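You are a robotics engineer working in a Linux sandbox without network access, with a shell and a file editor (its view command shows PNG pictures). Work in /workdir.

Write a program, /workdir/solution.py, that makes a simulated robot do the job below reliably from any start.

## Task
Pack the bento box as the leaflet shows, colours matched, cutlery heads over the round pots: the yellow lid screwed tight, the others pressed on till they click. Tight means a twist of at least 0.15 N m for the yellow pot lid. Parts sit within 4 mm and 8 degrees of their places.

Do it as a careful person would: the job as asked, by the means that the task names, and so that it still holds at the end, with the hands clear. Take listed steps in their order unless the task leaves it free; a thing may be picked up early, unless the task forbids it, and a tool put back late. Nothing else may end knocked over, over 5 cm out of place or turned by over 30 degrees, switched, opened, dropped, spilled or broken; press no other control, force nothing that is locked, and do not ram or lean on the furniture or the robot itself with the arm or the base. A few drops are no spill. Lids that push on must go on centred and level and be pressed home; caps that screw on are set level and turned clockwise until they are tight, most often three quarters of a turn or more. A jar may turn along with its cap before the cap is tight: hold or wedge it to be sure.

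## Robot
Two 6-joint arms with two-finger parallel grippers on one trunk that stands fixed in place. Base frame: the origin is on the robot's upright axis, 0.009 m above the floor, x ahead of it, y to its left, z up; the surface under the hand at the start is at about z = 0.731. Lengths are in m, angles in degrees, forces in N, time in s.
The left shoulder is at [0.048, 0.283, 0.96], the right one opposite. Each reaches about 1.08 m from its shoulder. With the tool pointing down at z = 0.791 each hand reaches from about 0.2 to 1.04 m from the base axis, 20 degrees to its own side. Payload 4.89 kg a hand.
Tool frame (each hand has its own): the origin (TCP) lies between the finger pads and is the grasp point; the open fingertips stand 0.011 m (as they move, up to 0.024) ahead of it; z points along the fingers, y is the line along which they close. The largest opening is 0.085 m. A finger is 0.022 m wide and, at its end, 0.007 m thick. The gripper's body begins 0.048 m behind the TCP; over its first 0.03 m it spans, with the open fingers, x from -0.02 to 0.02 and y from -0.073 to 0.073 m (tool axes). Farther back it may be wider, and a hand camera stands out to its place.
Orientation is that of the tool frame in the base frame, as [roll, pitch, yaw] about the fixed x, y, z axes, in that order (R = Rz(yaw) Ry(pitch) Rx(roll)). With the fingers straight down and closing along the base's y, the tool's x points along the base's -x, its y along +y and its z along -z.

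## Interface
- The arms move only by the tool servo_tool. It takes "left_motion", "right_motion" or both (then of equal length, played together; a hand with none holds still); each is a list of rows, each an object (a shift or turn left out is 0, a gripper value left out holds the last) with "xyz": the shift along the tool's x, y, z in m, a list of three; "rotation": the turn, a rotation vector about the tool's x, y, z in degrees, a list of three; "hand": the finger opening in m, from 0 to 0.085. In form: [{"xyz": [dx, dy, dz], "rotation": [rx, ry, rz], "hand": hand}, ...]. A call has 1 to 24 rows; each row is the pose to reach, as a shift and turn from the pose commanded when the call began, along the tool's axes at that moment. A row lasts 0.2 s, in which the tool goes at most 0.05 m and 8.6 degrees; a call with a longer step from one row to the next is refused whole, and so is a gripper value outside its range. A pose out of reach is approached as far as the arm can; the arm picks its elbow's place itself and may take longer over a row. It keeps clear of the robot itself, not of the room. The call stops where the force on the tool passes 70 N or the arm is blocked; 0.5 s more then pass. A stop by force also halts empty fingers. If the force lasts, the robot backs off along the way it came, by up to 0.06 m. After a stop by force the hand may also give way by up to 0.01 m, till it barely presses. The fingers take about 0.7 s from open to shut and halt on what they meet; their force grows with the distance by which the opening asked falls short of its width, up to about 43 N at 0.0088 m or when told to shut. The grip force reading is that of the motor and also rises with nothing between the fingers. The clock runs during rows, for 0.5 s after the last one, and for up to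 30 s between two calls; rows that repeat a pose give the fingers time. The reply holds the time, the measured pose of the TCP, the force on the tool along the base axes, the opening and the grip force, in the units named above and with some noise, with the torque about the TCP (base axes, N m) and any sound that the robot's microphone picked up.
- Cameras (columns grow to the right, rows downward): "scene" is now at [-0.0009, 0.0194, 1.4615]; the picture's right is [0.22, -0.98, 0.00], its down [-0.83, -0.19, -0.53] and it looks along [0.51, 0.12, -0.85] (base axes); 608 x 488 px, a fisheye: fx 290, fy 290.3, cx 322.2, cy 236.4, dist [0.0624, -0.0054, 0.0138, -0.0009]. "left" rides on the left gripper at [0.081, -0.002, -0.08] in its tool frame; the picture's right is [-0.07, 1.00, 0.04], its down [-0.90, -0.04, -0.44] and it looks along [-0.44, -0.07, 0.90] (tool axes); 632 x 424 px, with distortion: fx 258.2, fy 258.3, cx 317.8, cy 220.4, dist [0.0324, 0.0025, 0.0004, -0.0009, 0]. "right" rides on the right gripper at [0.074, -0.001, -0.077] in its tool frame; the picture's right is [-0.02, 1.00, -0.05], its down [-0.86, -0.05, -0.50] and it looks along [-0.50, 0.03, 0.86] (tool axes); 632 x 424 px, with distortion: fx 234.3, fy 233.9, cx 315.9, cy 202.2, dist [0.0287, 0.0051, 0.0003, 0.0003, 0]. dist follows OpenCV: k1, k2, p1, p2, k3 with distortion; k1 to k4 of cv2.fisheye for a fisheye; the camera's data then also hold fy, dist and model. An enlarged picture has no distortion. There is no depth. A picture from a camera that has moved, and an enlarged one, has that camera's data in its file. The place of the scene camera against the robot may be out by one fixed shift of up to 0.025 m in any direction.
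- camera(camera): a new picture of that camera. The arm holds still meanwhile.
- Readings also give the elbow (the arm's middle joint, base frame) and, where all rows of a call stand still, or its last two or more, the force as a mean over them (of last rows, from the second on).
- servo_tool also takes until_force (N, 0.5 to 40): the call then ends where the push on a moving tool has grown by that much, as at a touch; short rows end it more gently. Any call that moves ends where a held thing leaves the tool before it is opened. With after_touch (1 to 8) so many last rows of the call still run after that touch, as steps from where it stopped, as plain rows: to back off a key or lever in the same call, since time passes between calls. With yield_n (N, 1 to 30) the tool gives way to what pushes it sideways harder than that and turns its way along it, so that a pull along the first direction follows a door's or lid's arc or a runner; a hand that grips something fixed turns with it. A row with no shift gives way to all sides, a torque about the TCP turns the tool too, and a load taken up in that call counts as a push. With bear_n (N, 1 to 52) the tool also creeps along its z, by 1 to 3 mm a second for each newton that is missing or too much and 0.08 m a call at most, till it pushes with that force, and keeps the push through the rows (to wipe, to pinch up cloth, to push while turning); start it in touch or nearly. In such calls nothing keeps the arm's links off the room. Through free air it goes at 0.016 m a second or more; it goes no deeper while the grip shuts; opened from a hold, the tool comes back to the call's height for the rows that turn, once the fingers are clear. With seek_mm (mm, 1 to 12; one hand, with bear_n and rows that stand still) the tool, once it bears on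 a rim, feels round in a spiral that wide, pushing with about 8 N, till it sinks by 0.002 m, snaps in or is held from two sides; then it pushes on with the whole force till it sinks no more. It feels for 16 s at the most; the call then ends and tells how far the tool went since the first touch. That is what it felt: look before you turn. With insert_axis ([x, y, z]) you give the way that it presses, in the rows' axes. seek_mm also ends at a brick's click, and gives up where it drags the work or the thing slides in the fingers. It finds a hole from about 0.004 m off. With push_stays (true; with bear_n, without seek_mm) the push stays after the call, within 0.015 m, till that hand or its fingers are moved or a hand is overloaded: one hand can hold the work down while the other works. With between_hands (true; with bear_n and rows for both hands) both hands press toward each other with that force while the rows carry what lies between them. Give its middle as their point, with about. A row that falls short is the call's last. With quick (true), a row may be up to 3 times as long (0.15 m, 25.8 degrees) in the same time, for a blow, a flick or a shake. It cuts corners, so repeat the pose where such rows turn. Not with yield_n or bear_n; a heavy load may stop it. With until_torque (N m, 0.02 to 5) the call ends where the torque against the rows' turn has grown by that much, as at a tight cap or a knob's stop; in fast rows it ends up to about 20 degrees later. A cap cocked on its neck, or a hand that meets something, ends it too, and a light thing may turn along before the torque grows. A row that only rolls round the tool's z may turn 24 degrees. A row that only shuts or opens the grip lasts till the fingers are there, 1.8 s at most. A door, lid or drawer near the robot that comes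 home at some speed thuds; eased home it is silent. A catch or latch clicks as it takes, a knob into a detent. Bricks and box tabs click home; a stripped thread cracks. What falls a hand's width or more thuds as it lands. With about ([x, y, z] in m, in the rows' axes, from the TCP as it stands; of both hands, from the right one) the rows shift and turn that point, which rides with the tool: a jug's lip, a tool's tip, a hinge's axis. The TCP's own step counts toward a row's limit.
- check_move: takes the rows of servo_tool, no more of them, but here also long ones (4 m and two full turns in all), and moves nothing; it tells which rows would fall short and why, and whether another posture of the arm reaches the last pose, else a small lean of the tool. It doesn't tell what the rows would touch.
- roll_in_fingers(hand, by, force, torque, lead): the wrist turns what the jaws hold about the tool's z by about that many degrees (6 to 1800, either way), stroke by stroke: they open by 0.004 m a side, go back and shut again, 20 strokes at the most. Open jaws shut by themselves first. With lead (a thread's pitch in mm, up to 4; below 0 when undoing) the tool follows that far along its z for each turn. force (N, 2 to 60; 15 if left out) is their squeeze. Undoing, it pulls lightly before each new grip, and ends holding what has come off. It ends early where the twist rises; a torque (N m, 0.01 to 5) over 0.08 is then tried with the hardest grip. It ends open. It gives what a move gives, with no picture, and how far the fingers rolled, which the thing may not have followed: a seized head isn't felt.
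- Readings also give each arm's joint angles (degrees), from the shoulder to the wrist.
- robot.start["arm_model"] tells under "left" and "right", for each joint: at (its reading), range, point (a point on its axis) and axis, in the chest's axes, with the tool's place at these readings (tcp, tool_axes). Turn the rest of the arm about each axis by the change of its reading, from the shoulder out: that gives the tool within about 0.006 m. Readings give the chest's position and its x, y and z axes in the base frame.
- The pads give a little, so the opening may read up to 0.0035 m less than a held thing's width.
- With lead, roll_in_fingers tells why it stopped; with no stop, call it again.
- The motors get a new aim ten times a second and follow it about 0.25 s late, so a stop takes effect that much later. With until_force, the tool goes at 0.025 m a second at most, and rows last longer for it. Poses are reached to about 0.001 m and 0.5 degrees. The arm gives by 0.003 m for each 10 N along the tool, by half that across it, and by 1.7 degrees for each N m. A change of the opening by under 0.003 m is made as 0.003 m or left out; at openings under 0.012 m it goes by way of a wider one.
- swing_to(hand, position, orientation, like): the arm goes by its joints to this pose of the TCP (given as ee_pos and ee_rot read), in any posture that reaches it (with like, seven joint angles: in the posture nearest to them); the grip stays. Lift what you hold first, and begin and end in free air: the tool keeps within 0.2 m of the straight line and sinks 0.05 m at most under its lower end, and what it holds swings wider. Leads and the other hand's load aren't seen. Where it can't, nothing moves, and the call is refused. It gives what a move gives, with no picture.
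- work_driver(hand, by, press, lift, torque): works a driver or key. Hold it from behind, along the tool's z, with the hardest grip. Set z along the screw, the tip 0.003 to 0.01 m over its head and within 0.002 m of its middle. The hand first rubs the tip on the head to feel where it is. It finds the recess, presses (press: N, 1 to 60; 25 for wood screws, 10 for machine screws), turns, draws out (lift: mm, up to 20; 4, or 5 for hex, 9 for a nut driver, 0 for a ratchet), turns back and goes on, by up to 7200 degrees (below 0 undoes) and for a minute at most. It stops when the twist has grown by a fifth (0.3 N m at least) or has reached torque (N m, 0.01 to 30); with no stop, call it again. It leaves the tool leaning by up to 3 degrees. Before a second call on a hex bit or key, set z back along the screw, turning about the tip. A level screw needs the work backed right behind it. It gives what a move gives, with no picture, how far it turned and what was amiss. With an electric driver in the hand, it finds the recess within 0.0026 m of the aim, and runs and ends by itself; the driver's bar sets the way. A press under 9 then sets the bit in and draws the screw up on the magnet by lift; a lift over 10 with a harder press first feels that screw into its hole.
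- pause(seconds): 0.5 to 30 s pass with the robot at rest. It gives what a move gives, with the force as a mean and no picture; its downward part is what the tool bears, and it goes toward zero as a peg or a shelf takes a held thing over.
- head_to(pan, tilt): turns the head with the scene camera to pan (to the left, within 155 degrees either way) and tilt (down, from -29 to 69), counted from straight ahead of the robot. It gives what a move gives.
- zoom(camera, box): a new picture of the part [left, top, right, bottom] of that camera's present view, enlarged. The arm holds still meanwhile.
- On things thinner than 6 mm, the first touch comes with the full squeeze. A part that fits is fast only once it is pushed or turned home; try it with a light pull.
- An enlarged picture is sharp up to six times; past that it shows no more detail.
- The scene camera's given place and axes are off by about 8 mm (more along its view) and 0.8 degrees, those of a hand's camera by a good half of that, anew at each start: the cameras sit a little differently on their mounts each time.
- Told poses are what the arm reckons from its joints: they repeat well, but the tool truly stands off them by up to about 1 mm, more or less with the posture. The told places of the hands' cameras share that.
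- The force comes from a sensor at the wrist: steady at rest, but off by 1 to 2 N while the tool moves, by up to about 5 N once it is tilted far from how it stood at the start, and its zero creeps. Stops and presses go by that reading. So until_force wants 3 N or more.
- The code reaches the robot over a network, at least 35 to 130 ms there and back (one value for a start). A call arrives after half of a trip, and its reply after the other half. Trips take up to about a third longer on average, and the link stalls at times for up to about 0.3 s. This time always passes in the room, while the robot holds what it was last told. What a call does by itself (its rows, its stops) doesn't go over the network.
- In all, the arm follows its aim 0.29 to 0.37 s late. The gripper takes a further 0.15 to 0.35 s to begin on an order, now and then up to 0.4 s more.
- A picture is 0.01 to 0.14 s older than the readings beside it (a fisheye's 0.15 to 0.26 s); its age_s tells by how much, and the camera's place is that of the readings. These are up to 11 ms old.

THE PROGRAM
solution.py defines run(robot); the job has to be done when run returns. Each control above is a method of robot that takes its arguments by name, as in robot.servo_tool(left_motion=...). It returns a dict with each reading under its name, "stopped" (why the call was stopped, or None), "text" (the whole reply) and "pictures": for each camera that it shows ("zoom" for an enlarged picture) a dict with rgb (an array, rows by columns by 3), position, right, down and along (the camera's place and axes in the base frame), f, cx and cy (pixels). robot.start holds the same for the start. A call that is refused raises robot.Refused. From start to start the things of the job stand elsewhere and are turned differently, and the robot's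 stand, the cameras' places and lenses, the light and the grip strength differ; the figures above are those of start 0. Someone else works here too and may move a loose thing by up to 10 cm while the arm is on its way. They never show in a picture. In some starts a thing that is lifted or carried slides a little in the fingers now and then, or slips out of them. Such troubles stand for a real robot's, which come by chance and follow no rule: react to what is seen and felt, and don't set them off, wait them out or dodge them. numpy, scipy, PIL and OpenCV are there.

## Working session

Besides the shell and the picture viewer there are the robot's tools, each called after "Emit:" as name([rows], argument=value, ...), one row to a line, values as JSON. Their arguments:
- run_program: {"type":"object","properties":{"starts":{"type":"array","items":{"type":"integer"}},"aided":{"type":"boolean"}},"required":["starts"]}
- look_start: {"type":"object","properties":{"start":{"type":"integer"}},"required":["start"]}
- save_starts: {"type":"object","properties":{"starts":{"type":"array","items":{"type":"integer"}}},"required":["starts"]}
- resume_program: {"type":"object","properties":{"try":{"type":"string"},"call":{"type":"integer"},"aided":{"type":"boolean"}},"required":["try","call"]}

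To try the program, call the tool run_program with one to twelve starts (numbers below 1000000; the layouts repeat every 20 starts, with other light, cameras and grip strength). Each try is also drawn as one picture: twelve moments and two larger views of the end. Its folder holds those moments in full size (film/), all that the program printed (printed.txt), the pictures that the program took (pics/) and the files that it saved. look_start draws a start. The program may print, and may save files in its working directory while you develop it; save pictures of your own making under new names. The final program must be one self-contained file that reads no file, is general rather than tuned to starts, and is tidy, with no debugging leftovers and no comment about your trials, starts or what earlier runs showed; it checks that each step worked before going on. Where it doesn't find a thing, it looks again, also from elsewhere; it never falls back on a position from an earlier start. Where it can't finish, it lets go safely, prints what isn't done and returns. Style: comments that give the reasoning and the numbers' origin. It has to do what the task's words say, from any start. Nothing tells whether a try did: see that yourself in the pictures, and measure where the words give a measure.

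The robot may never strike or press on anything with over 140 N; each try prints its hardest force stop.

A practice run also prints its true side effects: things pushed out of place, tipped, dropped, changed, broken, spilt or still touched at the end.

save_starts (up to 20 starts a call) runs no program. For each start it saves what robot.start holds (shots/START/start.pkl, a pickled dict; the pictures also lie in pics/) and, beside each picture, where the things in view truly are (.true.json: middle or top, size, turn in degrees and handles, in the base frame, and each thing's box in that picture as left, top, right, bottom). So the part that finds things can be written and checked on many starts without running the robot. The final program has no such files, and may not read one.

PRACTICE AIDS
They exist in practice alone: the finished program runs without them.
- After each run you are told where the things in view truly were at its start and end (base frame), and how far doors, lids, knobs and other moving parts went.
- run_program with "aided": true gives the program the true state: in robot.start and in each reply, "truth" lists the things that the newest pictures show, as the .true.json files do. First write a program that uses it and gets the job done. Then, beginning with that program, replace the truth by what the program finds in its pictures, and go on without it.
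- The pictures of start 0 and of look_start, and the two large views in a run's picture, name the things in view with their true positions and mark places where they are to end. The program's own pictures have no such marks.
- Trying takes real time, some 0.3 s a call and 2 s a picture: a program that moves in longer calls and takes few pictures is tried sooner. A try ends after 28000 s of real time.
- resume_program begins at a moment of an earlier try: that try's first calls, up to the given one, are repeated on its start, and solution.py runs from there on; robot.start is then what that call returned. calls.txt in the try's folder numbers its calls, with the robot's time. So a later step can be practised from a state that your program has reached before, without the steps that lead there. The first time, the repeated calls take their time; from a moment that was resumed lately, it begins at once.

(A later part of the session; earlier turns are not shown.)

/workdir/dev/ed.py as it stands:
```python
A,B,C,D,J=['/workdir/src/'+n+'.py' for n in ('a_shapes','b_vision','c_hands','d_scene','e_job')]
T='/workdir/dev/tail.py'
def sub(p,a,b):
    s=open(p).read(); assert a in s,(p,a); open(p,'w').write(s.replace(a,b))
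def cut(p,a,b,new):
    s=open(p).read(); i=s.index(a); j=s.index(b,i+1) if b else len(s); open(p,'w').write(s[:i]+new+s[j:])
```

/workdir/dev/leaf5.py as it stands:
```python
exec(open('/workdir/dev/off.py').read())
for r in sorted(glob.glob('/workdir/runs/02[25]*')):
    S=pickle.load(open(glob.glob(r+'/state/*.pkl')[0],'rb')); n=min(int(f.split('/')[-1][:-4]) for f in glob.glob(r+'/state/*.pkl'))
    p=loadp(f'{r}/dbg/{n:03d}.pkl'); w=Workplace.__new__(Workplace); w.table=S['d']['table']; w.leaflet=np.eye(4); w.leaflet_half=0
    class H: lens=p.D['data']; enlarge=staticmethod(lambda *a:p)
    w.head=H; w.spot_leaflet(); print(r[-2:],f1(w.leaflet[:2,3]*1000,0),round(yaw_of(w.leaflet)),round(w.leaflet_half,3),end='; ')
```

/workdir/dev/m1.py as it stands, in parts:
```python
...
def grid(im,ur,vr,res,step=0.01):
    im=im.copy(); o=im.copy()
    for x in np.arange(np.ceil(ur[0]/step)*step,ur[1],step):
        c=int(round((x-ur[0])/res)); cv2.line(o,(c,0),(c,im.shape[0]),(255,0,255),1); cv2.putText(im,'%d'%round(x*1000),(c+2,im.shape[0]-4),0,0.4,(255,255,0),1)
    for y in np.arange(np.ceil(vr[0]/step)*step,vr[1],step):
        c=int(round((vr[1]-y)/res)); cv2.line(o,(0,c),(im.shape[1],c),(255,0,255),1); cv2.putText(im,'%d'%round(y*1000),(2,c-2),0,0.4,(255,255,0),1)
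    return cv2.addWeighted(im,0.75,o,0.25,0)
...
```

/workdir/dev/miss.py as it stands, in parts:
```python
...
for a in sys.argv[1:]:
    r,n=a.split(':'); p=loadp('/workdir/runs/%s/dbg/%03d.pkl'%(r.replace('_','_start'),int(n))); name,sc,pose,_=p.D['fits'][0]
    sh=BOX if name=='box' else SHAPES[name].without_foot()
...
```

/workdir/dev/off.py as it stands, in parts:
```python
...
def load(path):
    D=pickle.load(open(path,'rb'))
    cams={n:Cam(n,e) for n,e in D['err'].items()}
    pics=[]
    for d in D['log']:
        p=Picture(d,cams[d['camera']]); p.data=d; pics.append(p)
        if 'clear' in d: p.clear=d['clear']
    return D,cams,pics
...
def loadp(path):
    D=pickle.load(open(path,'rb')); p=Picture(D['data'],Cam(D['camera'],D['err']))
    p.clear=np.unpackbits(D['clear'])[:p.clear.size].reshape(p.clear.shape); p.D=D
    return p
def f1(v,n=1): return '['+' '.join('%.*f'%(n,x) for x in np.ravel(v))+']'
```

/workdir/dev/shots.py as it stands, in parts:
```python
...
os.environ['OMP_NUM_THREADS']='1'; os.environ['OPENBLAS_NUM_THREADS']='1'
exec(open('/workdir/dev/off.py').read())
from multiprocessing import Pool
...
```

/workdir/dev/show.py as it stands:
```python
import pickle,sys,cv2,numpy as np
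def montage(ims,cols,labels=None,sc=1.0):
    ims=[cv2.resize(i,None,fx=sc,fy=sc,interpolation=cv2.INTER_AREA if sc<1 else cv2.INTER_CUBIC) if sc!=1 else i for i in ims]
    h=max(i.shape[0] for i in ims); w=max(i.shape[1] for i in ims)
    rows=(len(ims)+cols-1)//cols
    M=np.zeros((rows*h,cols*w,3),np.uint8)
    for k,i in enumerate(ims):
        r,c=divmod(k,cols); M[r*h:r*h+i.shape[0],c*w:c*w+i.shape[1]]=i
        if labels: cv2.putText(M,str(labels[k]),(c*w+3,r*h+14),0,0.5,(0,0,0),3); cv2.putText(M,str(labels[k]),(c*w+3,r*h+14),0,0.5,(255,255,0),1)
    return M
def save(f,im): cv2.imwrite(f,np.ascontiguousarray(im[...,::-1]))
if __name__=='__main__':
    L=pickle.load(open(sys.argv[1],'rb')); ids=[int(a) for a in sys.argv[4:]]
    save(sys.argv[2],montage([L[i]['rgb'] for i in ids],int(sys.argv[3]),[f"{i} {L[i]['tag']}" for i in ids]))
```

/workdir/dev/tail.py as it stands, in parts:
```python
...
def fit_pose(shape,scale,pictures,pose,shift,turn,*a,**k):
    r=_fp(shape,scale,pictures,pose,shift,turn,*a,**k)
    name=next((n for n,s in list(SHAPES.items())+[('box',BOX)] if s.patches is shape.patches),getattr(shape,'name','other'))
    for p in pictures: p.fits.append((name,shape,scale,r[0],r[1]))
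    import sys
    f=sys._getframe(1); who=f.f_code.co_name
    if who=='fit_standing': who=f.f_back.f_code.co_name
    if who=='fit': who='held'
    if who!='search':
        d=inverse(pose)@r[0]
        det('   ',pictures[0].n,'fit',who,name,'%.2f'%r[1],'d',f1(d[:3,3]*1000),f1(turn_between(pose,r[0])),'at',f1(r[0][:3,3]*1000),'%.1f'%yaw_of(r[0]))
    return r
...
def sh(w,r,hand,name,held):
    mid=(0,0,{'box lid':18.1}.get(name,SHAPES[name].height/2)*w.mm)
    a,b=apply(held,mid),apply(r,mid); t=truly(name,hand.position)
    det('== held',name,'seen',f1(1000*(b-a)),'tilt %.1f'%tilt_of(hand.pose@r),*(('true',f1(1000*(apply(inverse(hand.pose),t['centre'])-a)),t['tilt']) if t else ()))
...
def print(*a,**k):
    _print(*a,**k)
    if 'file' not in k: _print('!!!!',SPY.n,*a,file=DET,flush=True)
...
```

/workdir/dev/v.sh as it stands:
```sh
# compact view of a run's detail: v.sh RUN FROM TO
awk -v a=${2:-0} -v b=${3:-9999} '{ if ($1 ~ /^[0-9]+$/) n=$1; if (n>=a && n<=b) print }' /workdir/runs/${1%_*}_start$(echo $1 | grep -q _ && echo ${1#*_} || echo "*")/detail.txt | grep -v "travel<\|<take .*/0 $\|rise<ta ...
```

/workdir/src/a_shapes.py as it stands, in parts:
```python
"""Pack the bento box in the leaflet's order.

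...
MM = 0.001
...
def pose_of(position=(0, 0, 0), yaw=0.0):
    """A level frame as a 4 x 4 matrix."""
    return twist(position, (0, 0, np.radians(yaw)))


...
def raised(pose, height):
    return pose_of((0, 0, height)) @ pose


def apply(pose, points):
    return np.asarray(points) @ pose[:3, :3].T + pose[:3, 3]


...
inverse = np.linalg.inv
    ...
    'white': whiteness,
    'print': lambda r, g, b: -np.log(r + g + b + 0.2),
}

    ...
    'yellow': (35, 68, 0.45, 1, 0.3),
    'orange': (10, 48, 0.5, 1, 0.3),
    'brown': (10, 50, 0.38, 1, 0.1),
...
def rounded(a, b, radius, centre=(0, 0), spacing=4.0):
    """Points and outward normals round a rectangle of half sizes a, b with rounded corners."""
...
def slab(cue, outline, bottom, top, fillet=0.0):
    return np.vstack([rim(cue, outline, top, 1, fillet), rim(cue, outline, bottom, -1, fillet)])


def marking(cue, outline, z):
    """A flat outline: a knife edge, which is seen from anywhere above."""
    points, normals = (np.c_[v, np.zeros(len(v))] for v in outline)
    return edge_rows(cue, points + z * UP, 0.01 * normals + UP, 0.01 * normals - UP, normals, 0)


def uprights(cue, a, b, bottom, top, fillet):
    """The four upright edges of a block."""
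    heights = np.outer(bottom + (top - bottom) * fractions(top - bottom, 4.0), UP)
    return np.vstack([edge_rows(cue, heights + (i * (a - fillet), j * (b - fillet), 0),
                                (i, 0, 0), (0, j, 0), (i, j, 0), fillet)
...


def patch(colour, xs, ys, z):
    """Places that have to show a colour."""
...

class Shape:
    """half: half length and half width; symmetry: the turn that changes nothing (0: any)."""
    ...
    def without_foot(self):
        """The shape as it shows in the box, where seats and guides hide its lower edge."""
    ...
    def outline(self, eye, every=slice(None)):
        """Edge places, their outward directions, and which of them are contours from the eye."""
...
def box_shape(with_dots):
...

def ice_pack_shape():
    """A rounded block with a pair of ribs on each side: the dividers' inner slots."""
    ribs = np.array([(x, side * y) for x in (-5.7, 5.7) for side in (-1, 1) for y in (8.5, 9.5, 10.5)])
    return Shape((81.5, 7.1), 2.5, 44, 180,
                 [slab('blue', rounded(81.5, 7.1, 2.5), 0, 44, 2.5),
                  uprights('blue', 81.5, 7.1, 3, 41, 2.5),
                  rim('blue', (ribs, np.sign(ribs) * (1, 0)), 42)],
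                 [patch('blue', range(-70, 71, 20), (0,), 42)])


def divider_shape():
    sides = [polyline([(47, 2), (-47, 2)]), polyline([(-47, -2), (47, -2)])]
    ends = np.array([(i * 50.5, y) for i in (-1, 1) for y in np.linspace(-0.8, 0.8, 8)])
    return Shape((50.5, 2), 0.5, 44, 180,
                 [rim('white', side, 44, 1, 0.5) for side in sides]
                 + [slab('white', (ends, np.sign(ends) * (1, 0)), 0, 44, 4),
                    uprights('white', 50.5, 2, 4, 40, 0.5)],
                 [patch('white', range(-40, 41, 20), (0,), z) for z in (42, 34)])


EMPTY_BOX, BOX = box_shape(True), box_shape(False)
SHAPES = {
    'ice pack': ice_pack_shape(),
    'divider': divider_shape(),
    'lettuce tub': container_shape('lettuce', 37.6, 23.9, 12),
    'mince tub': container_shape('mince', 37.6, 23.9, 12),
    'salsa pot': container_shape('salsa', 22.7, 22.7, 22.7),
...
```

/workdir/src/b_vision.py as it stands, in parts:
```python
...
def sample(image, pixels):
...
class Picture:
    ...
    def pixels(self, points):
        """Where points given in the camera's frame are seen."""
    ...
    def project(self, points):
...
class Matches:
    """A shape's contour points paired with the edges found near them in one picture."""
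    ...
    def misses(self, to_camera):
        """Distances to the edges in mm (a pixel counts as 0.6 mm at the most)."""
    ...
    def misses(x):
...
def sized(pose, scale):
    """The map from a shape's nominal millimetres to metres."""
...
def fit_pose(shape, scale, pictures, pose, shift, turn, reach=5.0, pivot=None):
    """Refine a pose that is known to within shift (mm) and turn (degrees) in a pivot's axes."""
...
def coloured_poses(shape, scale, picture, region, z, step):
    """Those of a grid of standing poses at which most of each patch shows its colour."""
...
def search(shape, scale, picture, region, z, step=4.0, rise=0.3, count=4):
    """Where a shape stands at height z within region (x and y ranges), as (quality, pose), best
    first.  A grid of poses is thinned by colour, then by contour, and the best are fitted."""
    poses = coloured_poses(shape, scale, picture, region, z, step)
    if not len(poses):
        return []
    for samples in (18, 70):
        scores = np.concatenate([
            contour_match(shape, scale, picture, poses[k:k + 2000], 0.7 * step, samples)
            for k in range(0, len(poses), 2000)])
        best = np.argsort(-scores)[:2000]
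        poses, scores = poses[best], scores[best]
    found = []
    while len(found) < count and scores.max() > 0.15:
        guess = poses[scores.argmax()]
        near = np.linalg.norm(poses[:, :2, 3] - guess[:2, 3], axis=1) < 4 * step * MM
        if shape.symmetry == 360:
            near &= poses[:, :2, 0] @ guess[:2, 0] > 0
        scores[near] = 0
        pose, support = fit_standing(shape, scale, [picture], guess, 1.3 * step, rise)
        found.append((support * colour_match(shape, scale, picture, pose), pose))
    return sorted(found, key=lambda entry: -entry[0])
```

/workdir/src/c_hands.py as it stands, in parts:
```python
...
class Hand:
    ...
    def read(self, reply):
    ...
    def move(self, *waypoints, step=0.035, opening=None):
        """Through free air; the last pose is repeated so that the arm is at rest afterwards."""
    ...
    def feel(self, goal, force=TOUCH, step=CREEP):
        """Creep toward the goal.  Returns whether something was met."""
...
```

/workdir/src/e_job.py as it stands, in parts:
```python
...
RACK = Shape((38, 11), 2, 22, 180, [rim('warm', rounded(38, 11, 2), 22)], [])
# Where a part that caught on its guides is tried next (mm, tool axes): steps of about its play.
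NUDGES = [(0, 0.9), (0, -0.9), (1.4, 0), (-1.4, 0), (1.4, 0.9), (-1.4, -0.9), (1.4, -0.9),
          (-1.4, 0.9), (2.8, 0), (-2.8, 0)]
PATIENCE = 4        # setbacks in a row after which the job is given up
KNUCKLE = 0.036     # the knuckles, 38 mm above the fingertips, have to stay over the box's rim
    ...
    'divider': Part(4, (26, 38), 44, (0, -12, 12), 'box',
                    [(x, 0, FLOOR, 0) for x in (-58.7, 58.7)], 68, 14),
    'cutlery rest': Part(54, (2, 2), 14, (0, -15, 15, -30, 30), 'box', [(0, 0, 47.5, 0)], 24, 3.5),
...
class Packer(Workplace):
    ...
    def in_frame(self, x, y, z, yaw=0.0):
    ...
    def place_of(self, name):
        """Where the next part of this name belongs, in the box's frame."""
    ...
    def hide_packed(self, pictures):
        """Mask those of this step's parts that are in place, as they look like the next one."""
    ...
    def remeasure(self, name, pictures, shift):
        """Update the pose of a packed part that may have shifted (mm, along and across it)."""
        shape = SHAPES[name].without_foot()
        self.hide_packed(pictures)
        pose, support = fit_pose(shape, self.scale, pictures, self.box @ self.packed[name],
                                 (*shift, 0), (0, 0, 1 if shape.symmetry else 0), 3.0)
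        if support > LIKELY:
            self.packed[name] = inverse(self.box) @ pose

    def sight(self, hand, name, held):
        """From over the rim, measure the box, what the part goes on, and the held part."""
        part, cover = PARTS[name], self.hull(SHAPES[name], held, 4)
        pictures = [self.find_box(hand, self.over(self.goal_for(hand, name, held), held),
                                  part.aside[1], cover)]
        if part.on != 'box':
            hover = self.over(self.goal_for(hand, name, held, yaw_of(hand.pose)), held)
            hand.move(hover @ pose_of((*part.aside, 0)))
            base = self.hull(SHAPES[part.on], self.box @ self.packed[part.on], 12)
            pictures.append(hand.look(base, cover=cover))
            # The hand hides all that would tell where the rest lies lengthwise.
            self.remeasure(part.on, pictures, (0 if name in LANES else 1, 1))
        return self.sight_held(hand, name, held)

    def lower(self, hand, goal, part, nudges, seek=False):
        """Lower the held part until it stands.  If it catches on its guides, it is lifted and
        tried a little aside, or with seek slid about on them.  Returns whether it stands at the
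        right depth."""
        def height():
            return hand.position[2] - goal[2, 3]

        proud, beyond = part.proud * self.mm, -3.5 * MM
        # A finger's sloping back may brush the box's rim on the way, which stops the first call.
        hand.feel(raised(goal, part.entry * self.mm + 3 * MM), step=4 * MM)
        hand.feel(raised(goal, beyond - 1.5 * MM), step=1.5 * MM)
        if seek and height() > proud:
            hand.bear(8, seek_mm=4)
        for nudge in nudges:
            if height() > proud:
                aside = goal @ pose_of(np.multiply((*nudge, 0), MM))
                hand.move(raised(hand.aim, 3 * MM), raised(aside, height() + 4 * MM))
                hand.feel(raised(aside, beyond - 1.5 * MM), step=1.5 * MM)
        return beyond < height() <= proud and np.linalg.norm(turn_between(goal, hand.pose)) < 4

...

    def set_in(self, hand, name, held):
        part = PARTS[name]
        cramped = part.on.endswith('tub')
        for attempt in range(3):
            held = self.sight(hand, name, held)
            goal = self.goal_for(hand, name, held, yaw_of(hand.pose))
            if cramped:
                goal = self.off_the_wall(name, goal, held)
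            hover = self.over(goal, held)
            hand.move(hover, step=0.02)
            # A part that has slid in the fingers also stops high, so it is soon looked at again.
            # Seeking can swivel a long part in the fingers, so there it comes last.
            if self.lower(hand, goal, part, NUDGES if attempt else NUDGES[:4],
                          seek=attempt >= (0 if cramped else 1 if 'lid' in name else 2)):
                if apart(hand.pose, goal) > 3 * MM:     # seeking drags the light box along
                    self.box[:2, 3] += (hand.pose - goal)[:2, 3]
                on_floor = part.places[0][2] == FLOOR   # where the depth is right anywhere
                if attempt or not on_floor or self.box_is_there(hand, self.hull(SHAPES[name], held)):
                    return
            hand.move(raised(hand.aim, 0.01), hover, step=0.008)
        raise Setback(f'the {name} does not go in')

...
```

View /workdir/tmp/a.png

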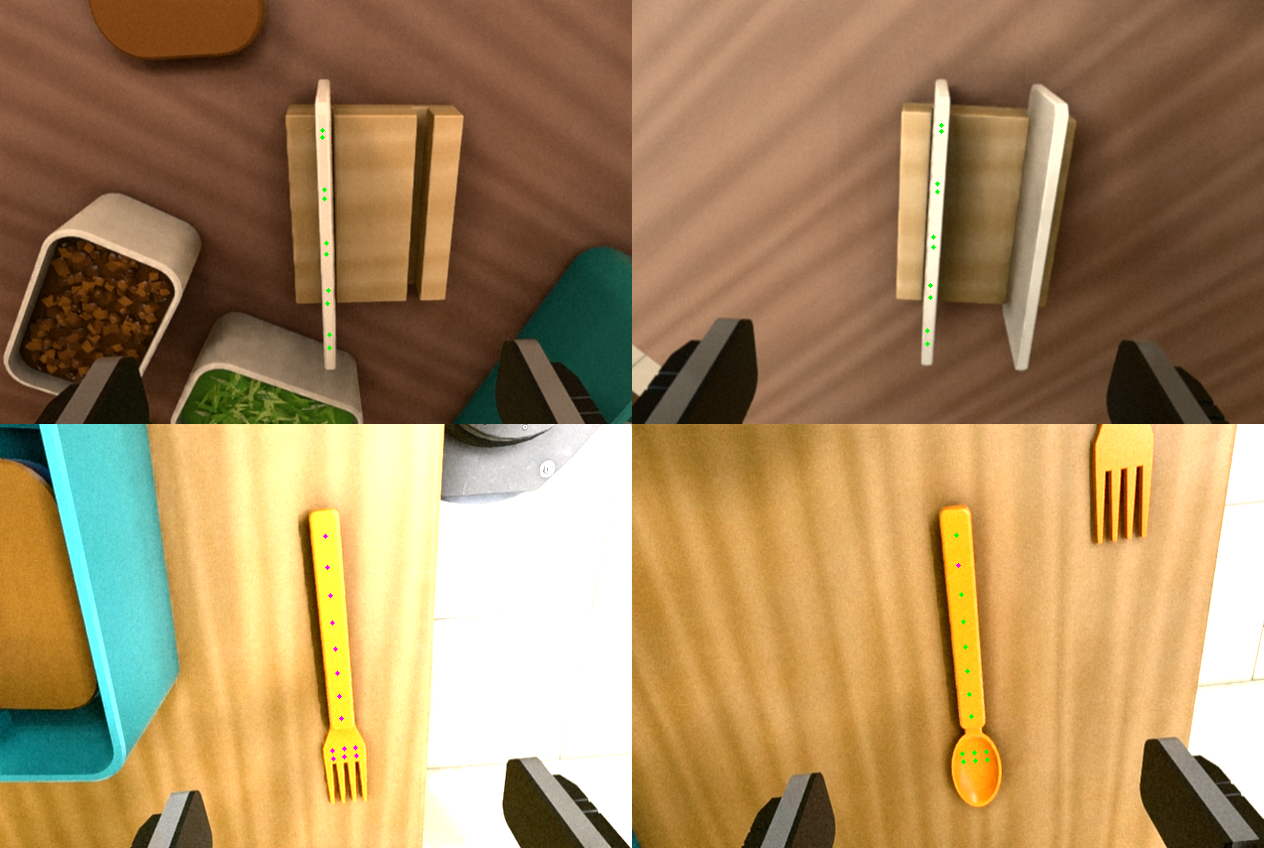

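```bash
cd /workdir && python3 - <<'E'
exec(open('/workdir/dev/ed.py').read())
sub(B,"""    poses = coloured_poses(shape, scale, picture, region, z, step)
""","""    step = min(step, 1.2 * shape.half[1])       # or a divider would fall between the grid's lines
    poses = coloured_poses(shape, scale, picture, region, z, step)
""")
sub(A,"'orange': (10, 48,","'orange': (10, 54,")
E
python3 dev/expo.py '02[68]' divider fork spoon; sed -i "s/02\[25\]/02[68]/" dev/leaf5.py; python3 dev/leaf5.py; echo; grep -h "^leaflet" runs/02[68]*/detail.txt | cut -c9-36 | tr '\n' ';'; W=130 sh dev/v.sh 028_42 60 116 | grep -v "fit held\|move<lower"
```

```text
divider       24  0 0.94 0.1 |  0 0.94 0.3 |  0 0.94 0.1 |  0 0.96 0.1 |  0 0.94 0.1 |  0 0.96 0.1 026_49:124
spoon         12  0 0.79 2.5 |  0 0.52 3.4 |  0 0.93 2.6 |  0 0.81 2.5 |  0 0.92 2.5 |  0 0.93 2.6 026_25:460
fork          10  0 0.92 0.2 |  2 0.44 0.4 |  0 0.84 0.2 |  0 0.93 0.6 |  0 0.85 0.3 |  0 0.87 0.2 026_25:489
21 [743 -150] 9 0.217; 22 [924 61] -4 0.228; 23 [793 -54] -9 0.221; 25 [732 -23] -5 0.232; 26 [811 -95] -9 0.206; 49 [0 0] 0 0; 40 [799 16] -4 0.226; 42 [921 64] -2 0.226; 43 [799 -54] -9 0.225; 44 [874 55] 4 0.249; 47 [740 82] 2 0.242; 48 [892 -29] -5 0.225; 
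[736.8 -148.6] 9.0 0.2088719;[920.1 60.8] -4.0 0.22408390;[784.0 -63.5] -10.0 0.226683;[729.7 -21.6] -5.0 0.2242540;[806.7 -94.1] -9.0 0.2015452;[863.1 -168.7] -11.0 0.21873;[792.3 15.8] -4.0 0.22117214;[918.7 63.3] -2.0 0.22121335;[797.3 -55.4] -9.0 0.2194110;[871.5 56.0] 4.0 0.241500818;[735.7 82.0] 2.0 0.236291822;[889.0 -28.5] -5.0 0.2194265;61 l fingers<grips<take 2 p [538.5 73.9 793.5] [-180.0 0.0 -107.0] F [0.5 -0.2 0.4] T [0.04 0.12 0.00] w 25.2/36 
62 l move<rise<lift 5 p [538.1 74.2 813.2] [-180.0 0.0 -107.0] F [0.5 -0.3 -2.0] T [0.03 0.08 -0.01] w 25.2/37 
63 l move<lift 7 p [538.3 74.3 880.1] [-180.0 0.0 -107.0] F [0.4 -0.2 -1.7] T [0.04 0.08 -0.02] w 25.2/37 
 65 fit find_box box 1.00 d [-0.4 -1.0 -0.2] [0.0 0.0 0.0] at [679.9 10.5 730.7] -95.3
== held ice pack seen [0.2 0.1 0.6] tilt 0.2 true [0.5 -0.4 0.4] 1
67 l move<set_in 2 p [679.3 9.6 880.6] [-179.9 -0.2 174.7] F [0.1 0.1 -1.1] T [-0.03 0.02 -0.02] w 25.2/36 
68 l feel<lower<set_in 2 p [679.3 11.0 872.5] [-179.9 -0.2 174.7] F [0.8 -0.1 -0.8] T [0.02 0.11 0.00] w 25.2/37 
69 l feel<lower<set_in 24 p [680.2 10.7 837.2] [-179.9 -0.2 174.7] F [0.3 -0.2 -0.4] T [0.01 0.05 -0.01] w 25.2/37 
70 l feel<lower<set_in 24 p [680.4 10.7 802.3] [-179.9 -0.2 174.7] F [0.3 -0.2 -0.6] T [0.03 0.04 0.00] w 25.2/37 
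71 l feel<lower<set_in 6 p [680.0 10.7 797.6] [-179.9 -0.1 174.7] F [0.9 -0.4 0.6] T [0.02 -0.01 -0.01] w 25.2/37 stopped in row 6
== lower ice pack True off [-0.2 0.4 0.8] [0.1 0.1 0.1]
 72 fit box_is_there box 0.76 d [-0.4 0.3 -0.0] [0.0 0.0 -0.0] at [680.3 10.8 730.9] -95.3
73 l fingers<let_go 2 p [680.0 10.7 797.6] [-179.9 -0.1 174.7] F [0.5 -0.1 0.8] T [0.00 0.07 0.01] w 28.0/0 
74 l move<rise<withdraw<let_go 5 p [680.0 10.8 812.7] [-179.9 -0.1 174.7] F [0.1 -0.7 -0.4] T [0.08 0.03 -0.02] w 28.0/0 
75 l move<rise<withdraw<let_go 4 p [679.9 10.7 850.2] [-179.9 -0.1 174.7] F [0.6 -0.3 -0.2] T [0.02 0.09 -0.02] w 28.0/0 
 78 fit find_box box 1.00 d [0.0 0.0 -0.3] [0.0 0.0 0.0] at [679.9 10.4 730.6] -95.3
79 l move<inspect 2 p [686.1 10.1 880.4] [180.0 0.2 174.7] F [0.2 0.0 0.2] T [-0.03 0.04 -0.01] w 85.2/0 
 80 fit inspect ice pack 0.62 d [-1.8 -0.1 0.0] [0.0 0.0 -0.1] at [678.1 10.5 735.2] -5.3
==== state 80 left [['divider', 'divider']] cpu 27
 84 search divider [1.00 0.94 0.45 0.44] [496.3 -170.7 736.0] 175.7
 86 search divider [1.00 0.47] [496.7 -171.1 735.7] 176.0
== approach divider [496.7 -171.1 736.8] 176.0 merit 8.6 room 13.4
 89 fit take divider 1.00 d [0.0 -0.3 -1.1] [0.0 0.0 0.0] at [496.7 -170.8 735.6] 176.0
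91 r fingers<grips<take 2 p [496.4 -171.3 788.7] [-179.7 0.1 176.3] F [0.1 -0.6 0.4] T [0.07 0.00 0.01] w 4.0/33 
92 r move<rise<lift 5 p [496.6 -171.2 808.5] [-179.7 0.1 176.3] F [0.0 -0.6 -0.8] T [0.06 -0.01 -0.02] w 4.0/33 
93 r move<lift 7 p [496.7 -171.7 869.6] [-179.7 0.1 176.3] F [0.1 -0.4 -0.7] T [0.03 -0.01 0.00] w 4.0/33 
 95 fit find_box box 0.96 d [0.2 1.2 0.1] [0.0 0.0 -0.1] at [681.1 10.2 731.0] -95.4
== held divider seen [0.4 -0.2 1.2] tilt 0.4 true [0.4 -0.0 0.7] 0
97 r move<set_in 3 p [674.7 -51.5 870.2] [179.9 -0.1 -94.3] F [-0.1 -0.2 -0.3] T [0.00 -0.01 0.00] w 4.0/33 
98 r feel<lower<set_in 2 p [674.7 -51.4 862.9] [179.9 -0.1 -94.3] F [0.1 -0.5 -0.3] T [0.03 0.01 0.00] w 4.0/33 
99 r feel<lower<set_in 24 p [674.5 -51.7 832.1] [179.9 0.0 -94.3] F [0.1 -0.5 0.4] T [0.08 0.00 -0.01] w 4.0/33 stopped in row 24 
101 r feel<lower<set_in 24 p [673.4 -51.5 832.2] [179.9 0.0 -94.3] F [0.1 -0.9 0.2] T [0.14 0.00 0.00] w 4.0/33 stopped in row 6 (
103 r feel<lower<set_in 24 p [675.3 -51.7 832.1] [179.9 0.0 -94.3] F [0.0 -0.5 0.1] T [0.06 -0.02 0.00] w 4.0/33 stopped in row 6 
105 r feel<lower<set_in 24 p [674.6 -52.7 832.1] [179.9 0.0 -94.3] F [0.5 -0.6 1.0] T [0.07 0.04 -0.01] w 4.0/33 stopped in row 6 
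107 r feel<lower<set_in 24 p [674.7 -50.3 832.0] [179.9 0.0 -94.3] F [-0.2 -0.8 0.8] T [0.10 0.01 0.01] w 4.0/34 stopped in row 6 
== lower divider False off [-1.1 -0.4 -43.6] [-0.1 0.0 -0.0]
108 r move<set_in 7 p [674.1 -51.1 870.1] [179.9 -0.1 -94.3] F [0.0 -0.5 -0.9] T [0.04 -0.04 0.00] w 4.0/34 
 110 fit find_box box 0.95 d [0.7 -0.1 0.0] [0.0 0.0 0.0] at [681.0 9.4 731.0] -95.4
== held divider seen [0.1 0.4 -0.2] tilt 0.1 true [0.1 0.9 -0.5] 0
112 r move<set_in 3 p [674.2 -52.1 870.2] [179.9 -0.1 -94.3] F [-0.2 -0.2 -0.4] T [0.01 -0.04 0.01] w 4.0/33 
113 r feel<lower<set_in 2 p [674.2 -52.0 863.2] [179.9 -0.1 -94.3] F [0.3 -0.7 -0.2] T [0.08 0.02 0.01] w 4.0/33 
114 r feel<lower<set_in 24 p [675.1 -52.1 832.1] [179.9 -0.1 -94.3] F [-0.1 -0.5 0.5] T [0.05 -0.01 0.00] w 4.0/34 stopped in row 
116 r feel<lower<set_in 24 p [674.1 -51.7 831.7] [-180.0 0.2 -94.2] F [0.0 -0.5 0.3] T [0.08 0.02 0.01] w 4.0/33 stopped in row 6 
```

```bash
cd /workdir && cat > dev/w5.py <<'E'
exec(open('/workdir/dev/off.py').read())
ims=[]
for f in sys.argv[1:]:
    r,n=f.split(':'); p=loadp('/workdir/runs/%s/dbg/%03d.pkl'%(r.replace('_','_start'),int(n)))
    S=pickle.load(open(sorted(glob.glob('/workdir/runs/%s/state/*.pkl'%r.replace('_','_start')),key=lambda f:int(f.split('/')[-1][:-4]))[1],'rb'))['d']; s=S['scale']
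    box=next((po for nm,_,po,su in p.D['fits'] if nm=='box'),S['box']); po=box@S['packed']['ice pack']; sh=SHAPES['ice pack']
    t={x['name']:x for x in p.D['truth']}
    print(f,'true ice rel fit',f1(1000*apply(inverse(po),t['ice pack']['centre'])[:2]),'box',f1(1000*apply(inverse(box),t['bento box']['centre'])[:2]),'packed',f1(1000*S['packed']['ice pack'][:2,3]))
    u,v=p.project(apply(sized(po,s),(0,0,42))).astype(int); h=42; k=5
    im=cv2.resize(np.pad(p.D['data']['rgb'],((h,h),(h,h),(0,0)))[v:v+2*h,u:u+2*h],None,fx=k,fy=k,interpolation=cv2.INTER_CUBIC)
    T=inverse(p.pose)@sized(po,s); pts,ac,c=sh.outline(inverse(T)[:3,3])
    for a in p.pixels(apply(T,pts[c])): cv2.circle(im,tuple(((a-(u-h,v-h)+.5)*k).astype(int).tolist()),1,(255,0,255),-1)
    for a in Matches(sh,p,T,1.8).edges: cv2.circle(im,tuple(((a-(u-h,v-h)+.5)*k).astype(int).tolist()),1,(255,255,0),-1)
    ims.append(im)
cv2.imwrite('/workdir/tmp/a.png',np.vstack([np.hstack(ims[k:k+3]) for k in range(0,len(ims),3)])[...,::-1])
E
python3 dev/w5.py 028_42:78 028_42:80 028_42:95 028_40:79 028_40:93 028_40:124; grep "inspect ice\|find_box" runs/028_start40/detail.txt | head -6 | cut -c1-100
```

```text
028_42:78 true ice rel fit [1.9 -0.3] box [0.4 0.1] packed [0.1 -1.8]
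028_42:80 true ice rel fit [1.9 -0.3] box [0.4 0.1] packed [0.1 -1.8]
028_42:95 true ice rel fit [0.7 -0.2] box [0.3 -1.1] packed [0.1 -1.8]
64 r move<travel<find_box<sight 16  p [499.9 25.1 878.5] [-179.9 0.2 179.3] F [0.0 0.0 -1.3] T [0.01
    65 fit find_box box 0.75 d [-0.0 0.1 0.0] [0.0 0.0 0.0] at [503.9 24.6 730.8] -90.7
77 r move<travel<find_box<inspect 4  p [500.8 24.9 879.9] [180.0 0.0 179.3] F [0.1 -0.1 0.0] T [0.04
    78 fit find_box box 0.82 d [-0.0 0.3 0.2] [0.0 0.0 0.0] at [504.2 24.6 731.0] -90.7
    80 fit inspect ice pack 0.66 d [-0.4 -0.1 0.0] [0.0 0.0 0.1] at [503.8 24.6 735.0] -0.7
92 r move<travel<find_box<sight 9  p [503.4 -7.9 868.5] [-179.8 0.2 -90.4] F [-0.3 0.3 -0.4] T [-0.0Traceback (most recent call last):
  File "/workdir/dev/w5.py", line 4, in <module>
    r,n=f.split(':'); p=loadp('/workdir/runs/%s/dbg/%03d.pkl'%(r.replace('_','_start'),int(n)))
                        ~~~~~^^^^^^^^^^^^^^^^^^^^^^^^^^^^^^^^^^^^^^^^^^^^^^^^^^^^^^^^^^^^^^^^^^
  File "<string>", line 27, in loadp
FileNotFoundError: [Errno 2] No such file or directory: '/workdir/runs/028_start40/dbg/079.pkl'
```

View /workdir/tmp/a.png

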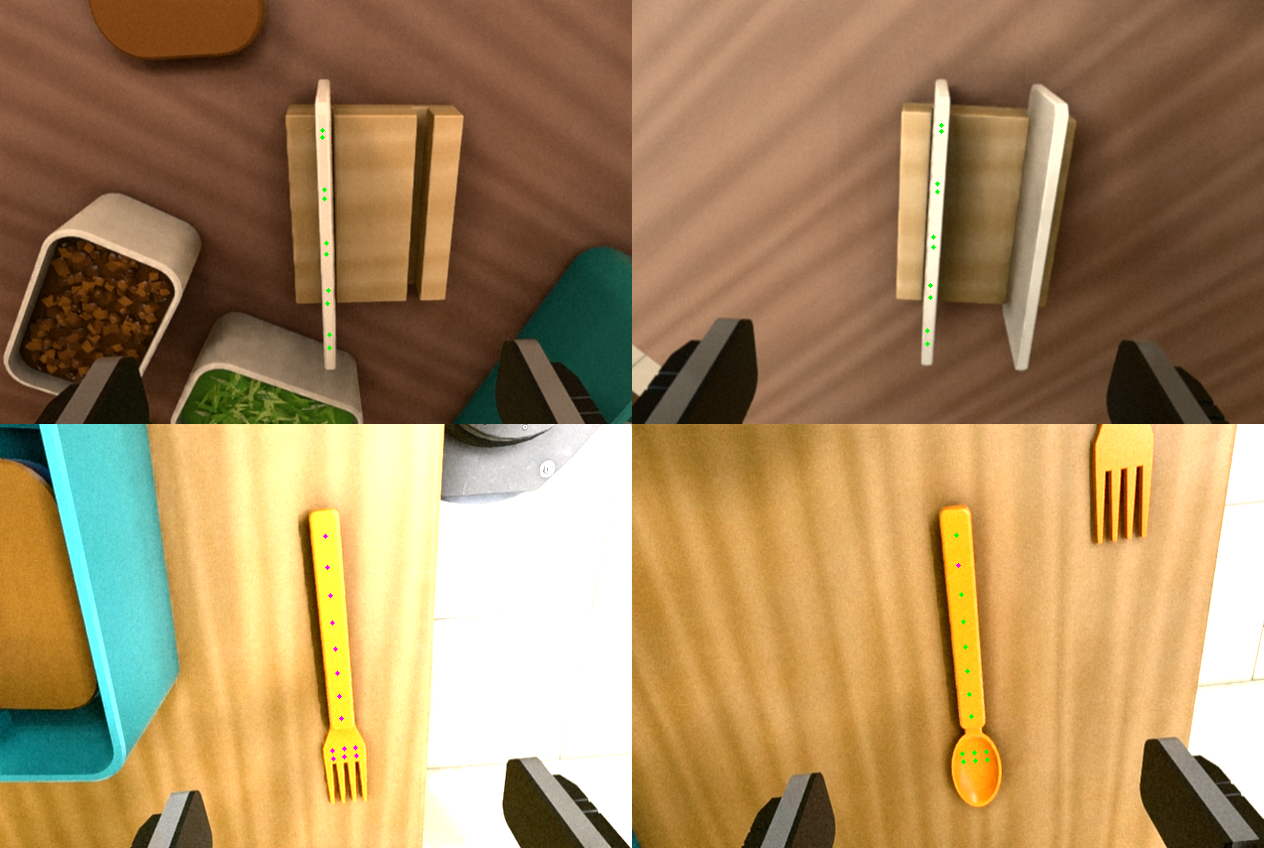

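```bash
cd /workdir && python3 dev/w5.py 028_42:78 028_42:80 028_42:95 028_40:78 028_40:80 028_40:93
```

```text
028_42:78 true ice rel fit [1.9 -0.3] box [0.4 0.1] packed [0.1 -1.8]
028_42:80 true ice rel fit [1.9 -0.3] box [0.4 0.1] packed [0.1 -1.8]
028_42:95 true ice rel fit [0.7 -0.2] box [0.3 -1.1] packed [0.1 -1.8]
028_40:78 true ice rel fit [0.2 -0.6] box [-0.3 -0.2] packed [0.1 -0.4]
028_40:80 true ice rel fit [0.2 -0.6] box [-0.3 -0.2] packed [0.1 -0.4]
028_40:93 true ice rel fit [0.1 -0.4] box [-0.5 -0.4] packed [0.1 -0.4]
```

View /workdir/tmp/a.png

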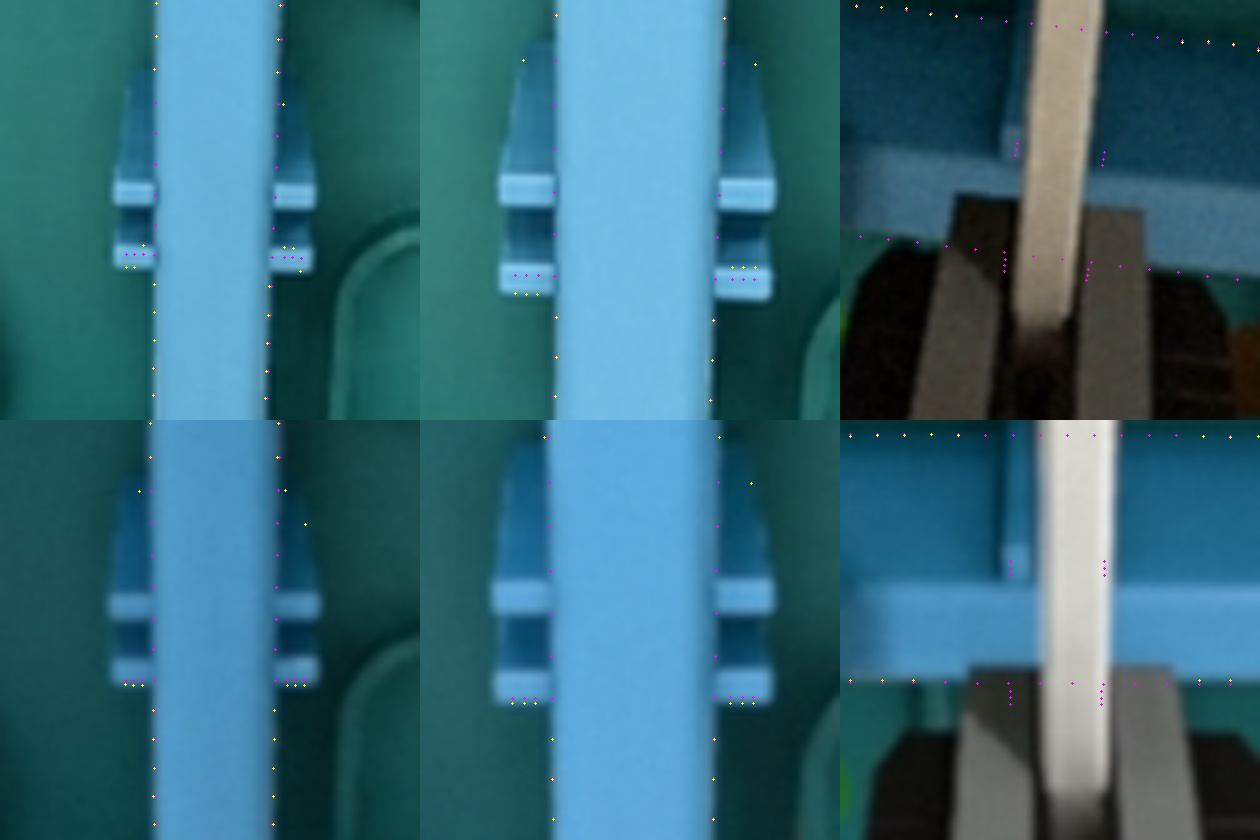

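```bash
cd /workdir && python3 - <<'E'
exec(open('/workdir/dev/ed.py').read())
sub(A,"""    'print': lambda r, g, b: -np.log(r + g + b + 0.2),
""","""    'light': lambda r, g, b: np.log(r + g + b + 0.2),
    'print': lambda r, g, b: -np.log(r + g + b + 0.2),
""")
E
cat > dev/w6.py <<'E'
import re
exec(open('/workdir/dev/off.py').read())
def ribs(z,a=3,b=6):
    pts=np.array([(x,y) for x in(-b,-a,a,b) for y in (-11,-10,-9,-8,8,9,10,11)],float)
    nx=np.where(abs(pts[:,0])>4.5,1,-1)*np.sign(pts[:,0])
    return Shape((81.5,7.1),2.5,44,180,[marking('light',(pts,np.c_[nx,0*nx]),z)],[])
rows=[]
for d in sorted(glob.glob('/workdir/runs/02[2568]_start*')):
    got=[]
    for l in open(d+'/detail.txt'):
        m=re.match(r'\s*(\d+) fit (\w+) (.*) (\d\.\d\d) d \[(.*?)\] \[(.*?)\] at \[(.*?)\] (\S+)$',l)
        if not m: continue
        n,who,name=int(m[1]),m[2],m[3]; v=lambda k:np.array(m[k].split(),float)
        pose=pose_of(v(7)/1000,float(m[8]))
        if who=='find_box': box=pose; nb=n
        if who=='inspect' and name in('ice pack','divider') and len(got)<2 and (name=='ice pack')==(not got):
            p=loadp(d+'/dbg/%03d.pkl'%n); s=p.D['fits'][0][1]
            box[2,3]=pose[2,3]-4*s*MM
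            if name=='ice pack': old=(inverse(box)@pose)[1,3]*1000
            g=box@pose_of((0,0,4*s*MM),90)
            q,sup=fit_pose(ribs(float(sys.argv[1])),s,[p],g,(2,0,0),(0,0,0),3.0)
            T=inverse(p.pose)@sized(q,s); M=Matches(ribs(float(sys.argv[1])),p,T,1.0); ms=M.misses(T)
            cam=apply(inverse(box),p.pose[:3,3])
            t={x['name']:np.array(x['centre']) for x in p.D['truth']}
            got.append(((inverse(box)@q)[1,3]*1000,sup,cam[1]/(cam[2]-0.048),np.median(ms[abs(M.points[:,0])>4.5]),np.median(ms[abs(M.points[:,0])<4.5]),1000*(t['ice pack']-t['bento box'])@box[:3,1]))
    if len(got)==2: print(d[14:],'old %4.1f'%old,*[f1(g,2) for g in got]); rows.append((got[0][0]-got[1][0])/got[0][2])
print('dz',np.median(rows))
E
python3 dev/w6.py 44
```

```text
022_start1 old  0.3 [0.63 0.50 0.44 0.26 -0.33 -1.00] [-0.18 0.69 -0.04 0.55 -0.17 0.00]
022_start2 old  0.7 [0.00 0.53 -0.46 0.26 -0.34 1.00] [0.55 0.50 -0.00 0.41 -0.25 1.00]
022_start29 old -0.8 [-1.16 0.50 -0.39 0.30 -0.36 0.00] [-0.83 0.75 -0.02 0.38 -0.18 0.00]
022_start3 old -0.7 [-1.50 0.50 -0.47 0.42 -0.24 0.00] [-0.43 0.56 0.04 0.51 -0.17 -0.97]
022_start6 old -0.1 [-0.89 0.50 -0.46 0.26 -0.39 1.00] [0.44 0.50 0.03 0.46 -0.25 1.00]
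022_start8 old -0.8 [-0.92 0.50 -0.49 0.26 -0.43 -0.09] [-0.13 0.81 -0.03 0.41 -0.09 0.00]
025_start20 old -0.6 [-1.47 0.50 -0.43 0.40 -0.29 -0.01] [-0.22 0.50 0.03 0.47 -0.26 -1.01]
025_start24 old -0.3 [0.30 0.50 0.46 0.36 -0.33 -1.23] [-0.45 0.62 0.03 0.42 -0.06 -1.23]
025_start25 old  0.6 [-0.13 0.50 -0.46 0.30 -0.32 0.98] [0.22 0.62 0.02 0.42 -0.22 0.98]
025_start27 old -0.8 [0.26 0.53 0.45 0.24 -0.37 -0.98] [-0.52 0.50 -0.00 0.49 -0.23 -0.98]
025_start28 old  0.2 [-0.68 0.50 -0.49 0.36 -0.28 1.09] [0.40 0.75 0.05 0.41 -0.17 0.00]
025_start29 old  0.4 [-0.17 0.75 -0.46 0.36 -0.28 0.14] [0.30 0.56 -0.02 0.37 -0.21 1.13]
026_start21 old -0.2 [0.48 0.62 0.39 0.25 -0.35 -1.00] [-0.37 0.50 0.03 0.50 -0.18 -1.00]
026_start22 old -1.0 [-0.75 0.50 -0.44 0.37 -0.29 0.00] [-0.95 0.69 -0.03 0.21 -0.18 -1.00]
026_start23 old  0.6 [-0.01 0.72 -0.40 0.40 -0.32 0.99] [0.47 0.50 -0.01 0.48 -0.23 0.14]
026_start25 old  0.5 [-0.05 0.53 -0.42 0.28 -0.34 0.98] [0.32 0.62 0.02 0.48 -0.21 0.98]
026_start26 old  0.5 [-0.49 0.69 -0.41 0.26 -0.43 1.00] [0.12 0.50 -0.02 0.40 -0.28 1.00]
026_start49 old -0.9 [-0.08 0.50 -0.38 0.37 -0.36 0.99] [0.52 0.50 -0.05 0.43 -0.31 0.99]
028_start40 old -0.4 [-0.48 0.50 -0.41 0.26 -0.40 0.01] [0.25 0.62 0.02 0.38 -0.23 0.01]
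028_start42 old -1.8 [-0.31 0.50 -0.41 0.35 -0.33 0.00] [-1.17 0.56 -0.00 0.44 -0.19 -0.10]
028_start43 old -0.4 [-1.10 0.50 -0.40 0.41 -0.23 -0.23] [-0.27 0.50 0.02 0.45 -0.24 -0.23]
028_start47 old  0.2 [0.78 0.50 0.39 0.32 -0.31 0.00] [0.23 0.62 -0.02 0.41 -0.10 0.00]
028_start48 old -0.3 [-1.05 0.50 -0.46 0.43 -0.27 0.00] [-0.42 0.75 -0.02 0.38 -0.17 0.00]
dz 1.5866813275766178
```

```bash
cd /workdir && python3 - <<'E'
exec(open('/workdir/dev/ed.py').read())
cut(A,"def ice_pack_shape():","def divider_shape():",'''def ice_pack_shape(edges):
    return Shape((81.5, 7.1), 2.5, 44, 180, edges, [patch('blue', range(-70, 71, 20), (0,), 42)])


def rib_tops():
    """The ice pack has a pair of ribs on each side: the dividers' inner slots."""
    return [marking('light', (np.array([(x + 1.2 * out, side * y) for y in range(8, 12)]),
                              np.tile((out, 0), (4, 1))), 42.4)
            for x, out, side in product((-4.4, 4.4), (-1, 1), (-1, 1))]


''')
sub(A,"""EMPTY_BOX, BOX = box_shape(True), box_shape(False)
SHAPES = {
    'ice pack': ice_pack_shape(),
""","""EMPTY_BOX, BOX, RIBS = box_shape(True), box_shape(False), ice_pack_shape(rib_tops())
SHAPES = {
    'ice pack': ice_pack_shape([slab('blue', rounded(81.5, 7.1, 2.5), 0, 44, 2.5),
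                                uprights('blue', 81.5, 7.1, 3, 41, 2.5)]),
""")
sub(J,"""        shape = SHAPES[name].without_foot()
        self.hide_packed(pictures)
""","""        shape = RIBS if name == 'ice pack' else SHAPES[name].without_foot()
        self.hide_packed(pictures)
""")
sub(J,"""                                  part.aside[1], cover)]
        if part.on != 'box':
""","""                                  part.aside[1], cover)]
        if name == 'divider':
            self.remeasure('ice pack', pictures, (1.5, 0))
        elif part.on != 'box':
""")
sub(J,"for x in (-58.7, 58.7)], 68, 14),","for x in (-58.7, 58.7)], 68, 14, (0, 0.03)),")
cut(J,"# Where a part that caught on its guides","PATIENCE",'''# Where a part that caught on its guides is tried next (tool axes): steps of about its play.
NUDGES = [pose_of((x * MM, y * MM, 0)) for x, y in (
    (0, 0.9), (0, -0.9), (1.4, 0), (-1.4, 0), (1.4, 0.9), (-1.4, -0.9), (1.4, -0.9), (-1.4, 0.9),
    (2.8, 0), (-2.8, 0))]
''')
sub(J,"""                aside = goal @ pose_of(np.multiply((*nudge, 0), MM))
                hand.move(raised(hand.aim, 3 * MM), raised(aside, height() + 4 * MM))
                hand.feel(raised(aside, beyond - 1.5 * MM), step=1.5 * MM)
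""","""                hand.move(raised(hand.aim, 3 * MM), raised(goal @ nudge, height() + 4 * MM))
                hand.feel(raised(goal @ nudge, beyond - 1.5 * MM), step=1.5 * MM)
""")
sub(J,"""    def set_in(self, hand, name, held):
""","""    def nudges(self, name, goal):
        \"\"\"A divider's outer end enters its slot first, so it is first swung about that end.\"\"\"
        if name != 'divider':
            return NUDGES
        end = inverse(goal) @ self.box @ self.in_frame(109 * np.sign(self.place_of(name)[0, 3]), 0, 0)
        return [end @ pose_of(yaw=yaw) @ inverse(end) for yaw in (0.8, -0.8)] + NUDGES

    def set_in(self, hand, name, held):
""")
sub(J,"NUDGES if attempt else NUDGES[:4],","self.nudges(name, goal)[:None if attempt else 4],")
sub(T,"list(SHAPES.items())+[('box',BOX)]","list(SHAPES.items())+[('box',BOX),('ribs',RIBS)]")
E
python3 - <<'E'
exec(open('/workdir/dev/off.py').read())
ims=[]
for r in ('026_start49','026_start23','028_start44'):
    r='/workdir/runs/'+r; n=min(int(f.split('/')[-1][:-4]) for f in glob.glob(r+'/state/*.pkl')); S=pickle.load(open(f'{r}/state/{n}.pkl','rb'))['d']
    p=loadp(f'{r}/dbg/{n:03d}.pkl'); grid = np.mgrid[0.6:1.15:0.003, -0.55:0.55:0.003]
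    places = np.dstack([*grid, np.full(grid[0].shape, S['table'])]); rgb=sample(p.smooth,p.project(places)); pale=rgb.min(2); w=pale>0.7*np.percentile(pale,92)
    ims.append(np.vstack([rgb,np.dstack([w,w,uniform_filter(1.0*w,(25,5))>0.5])]))
cv2.imwrite('/workdir/tmp/a.png',np.clip(np.hstack(ims)[...,::-1]*255,0,255).astype(np.uint8))
E
```

```text
(no output)
```

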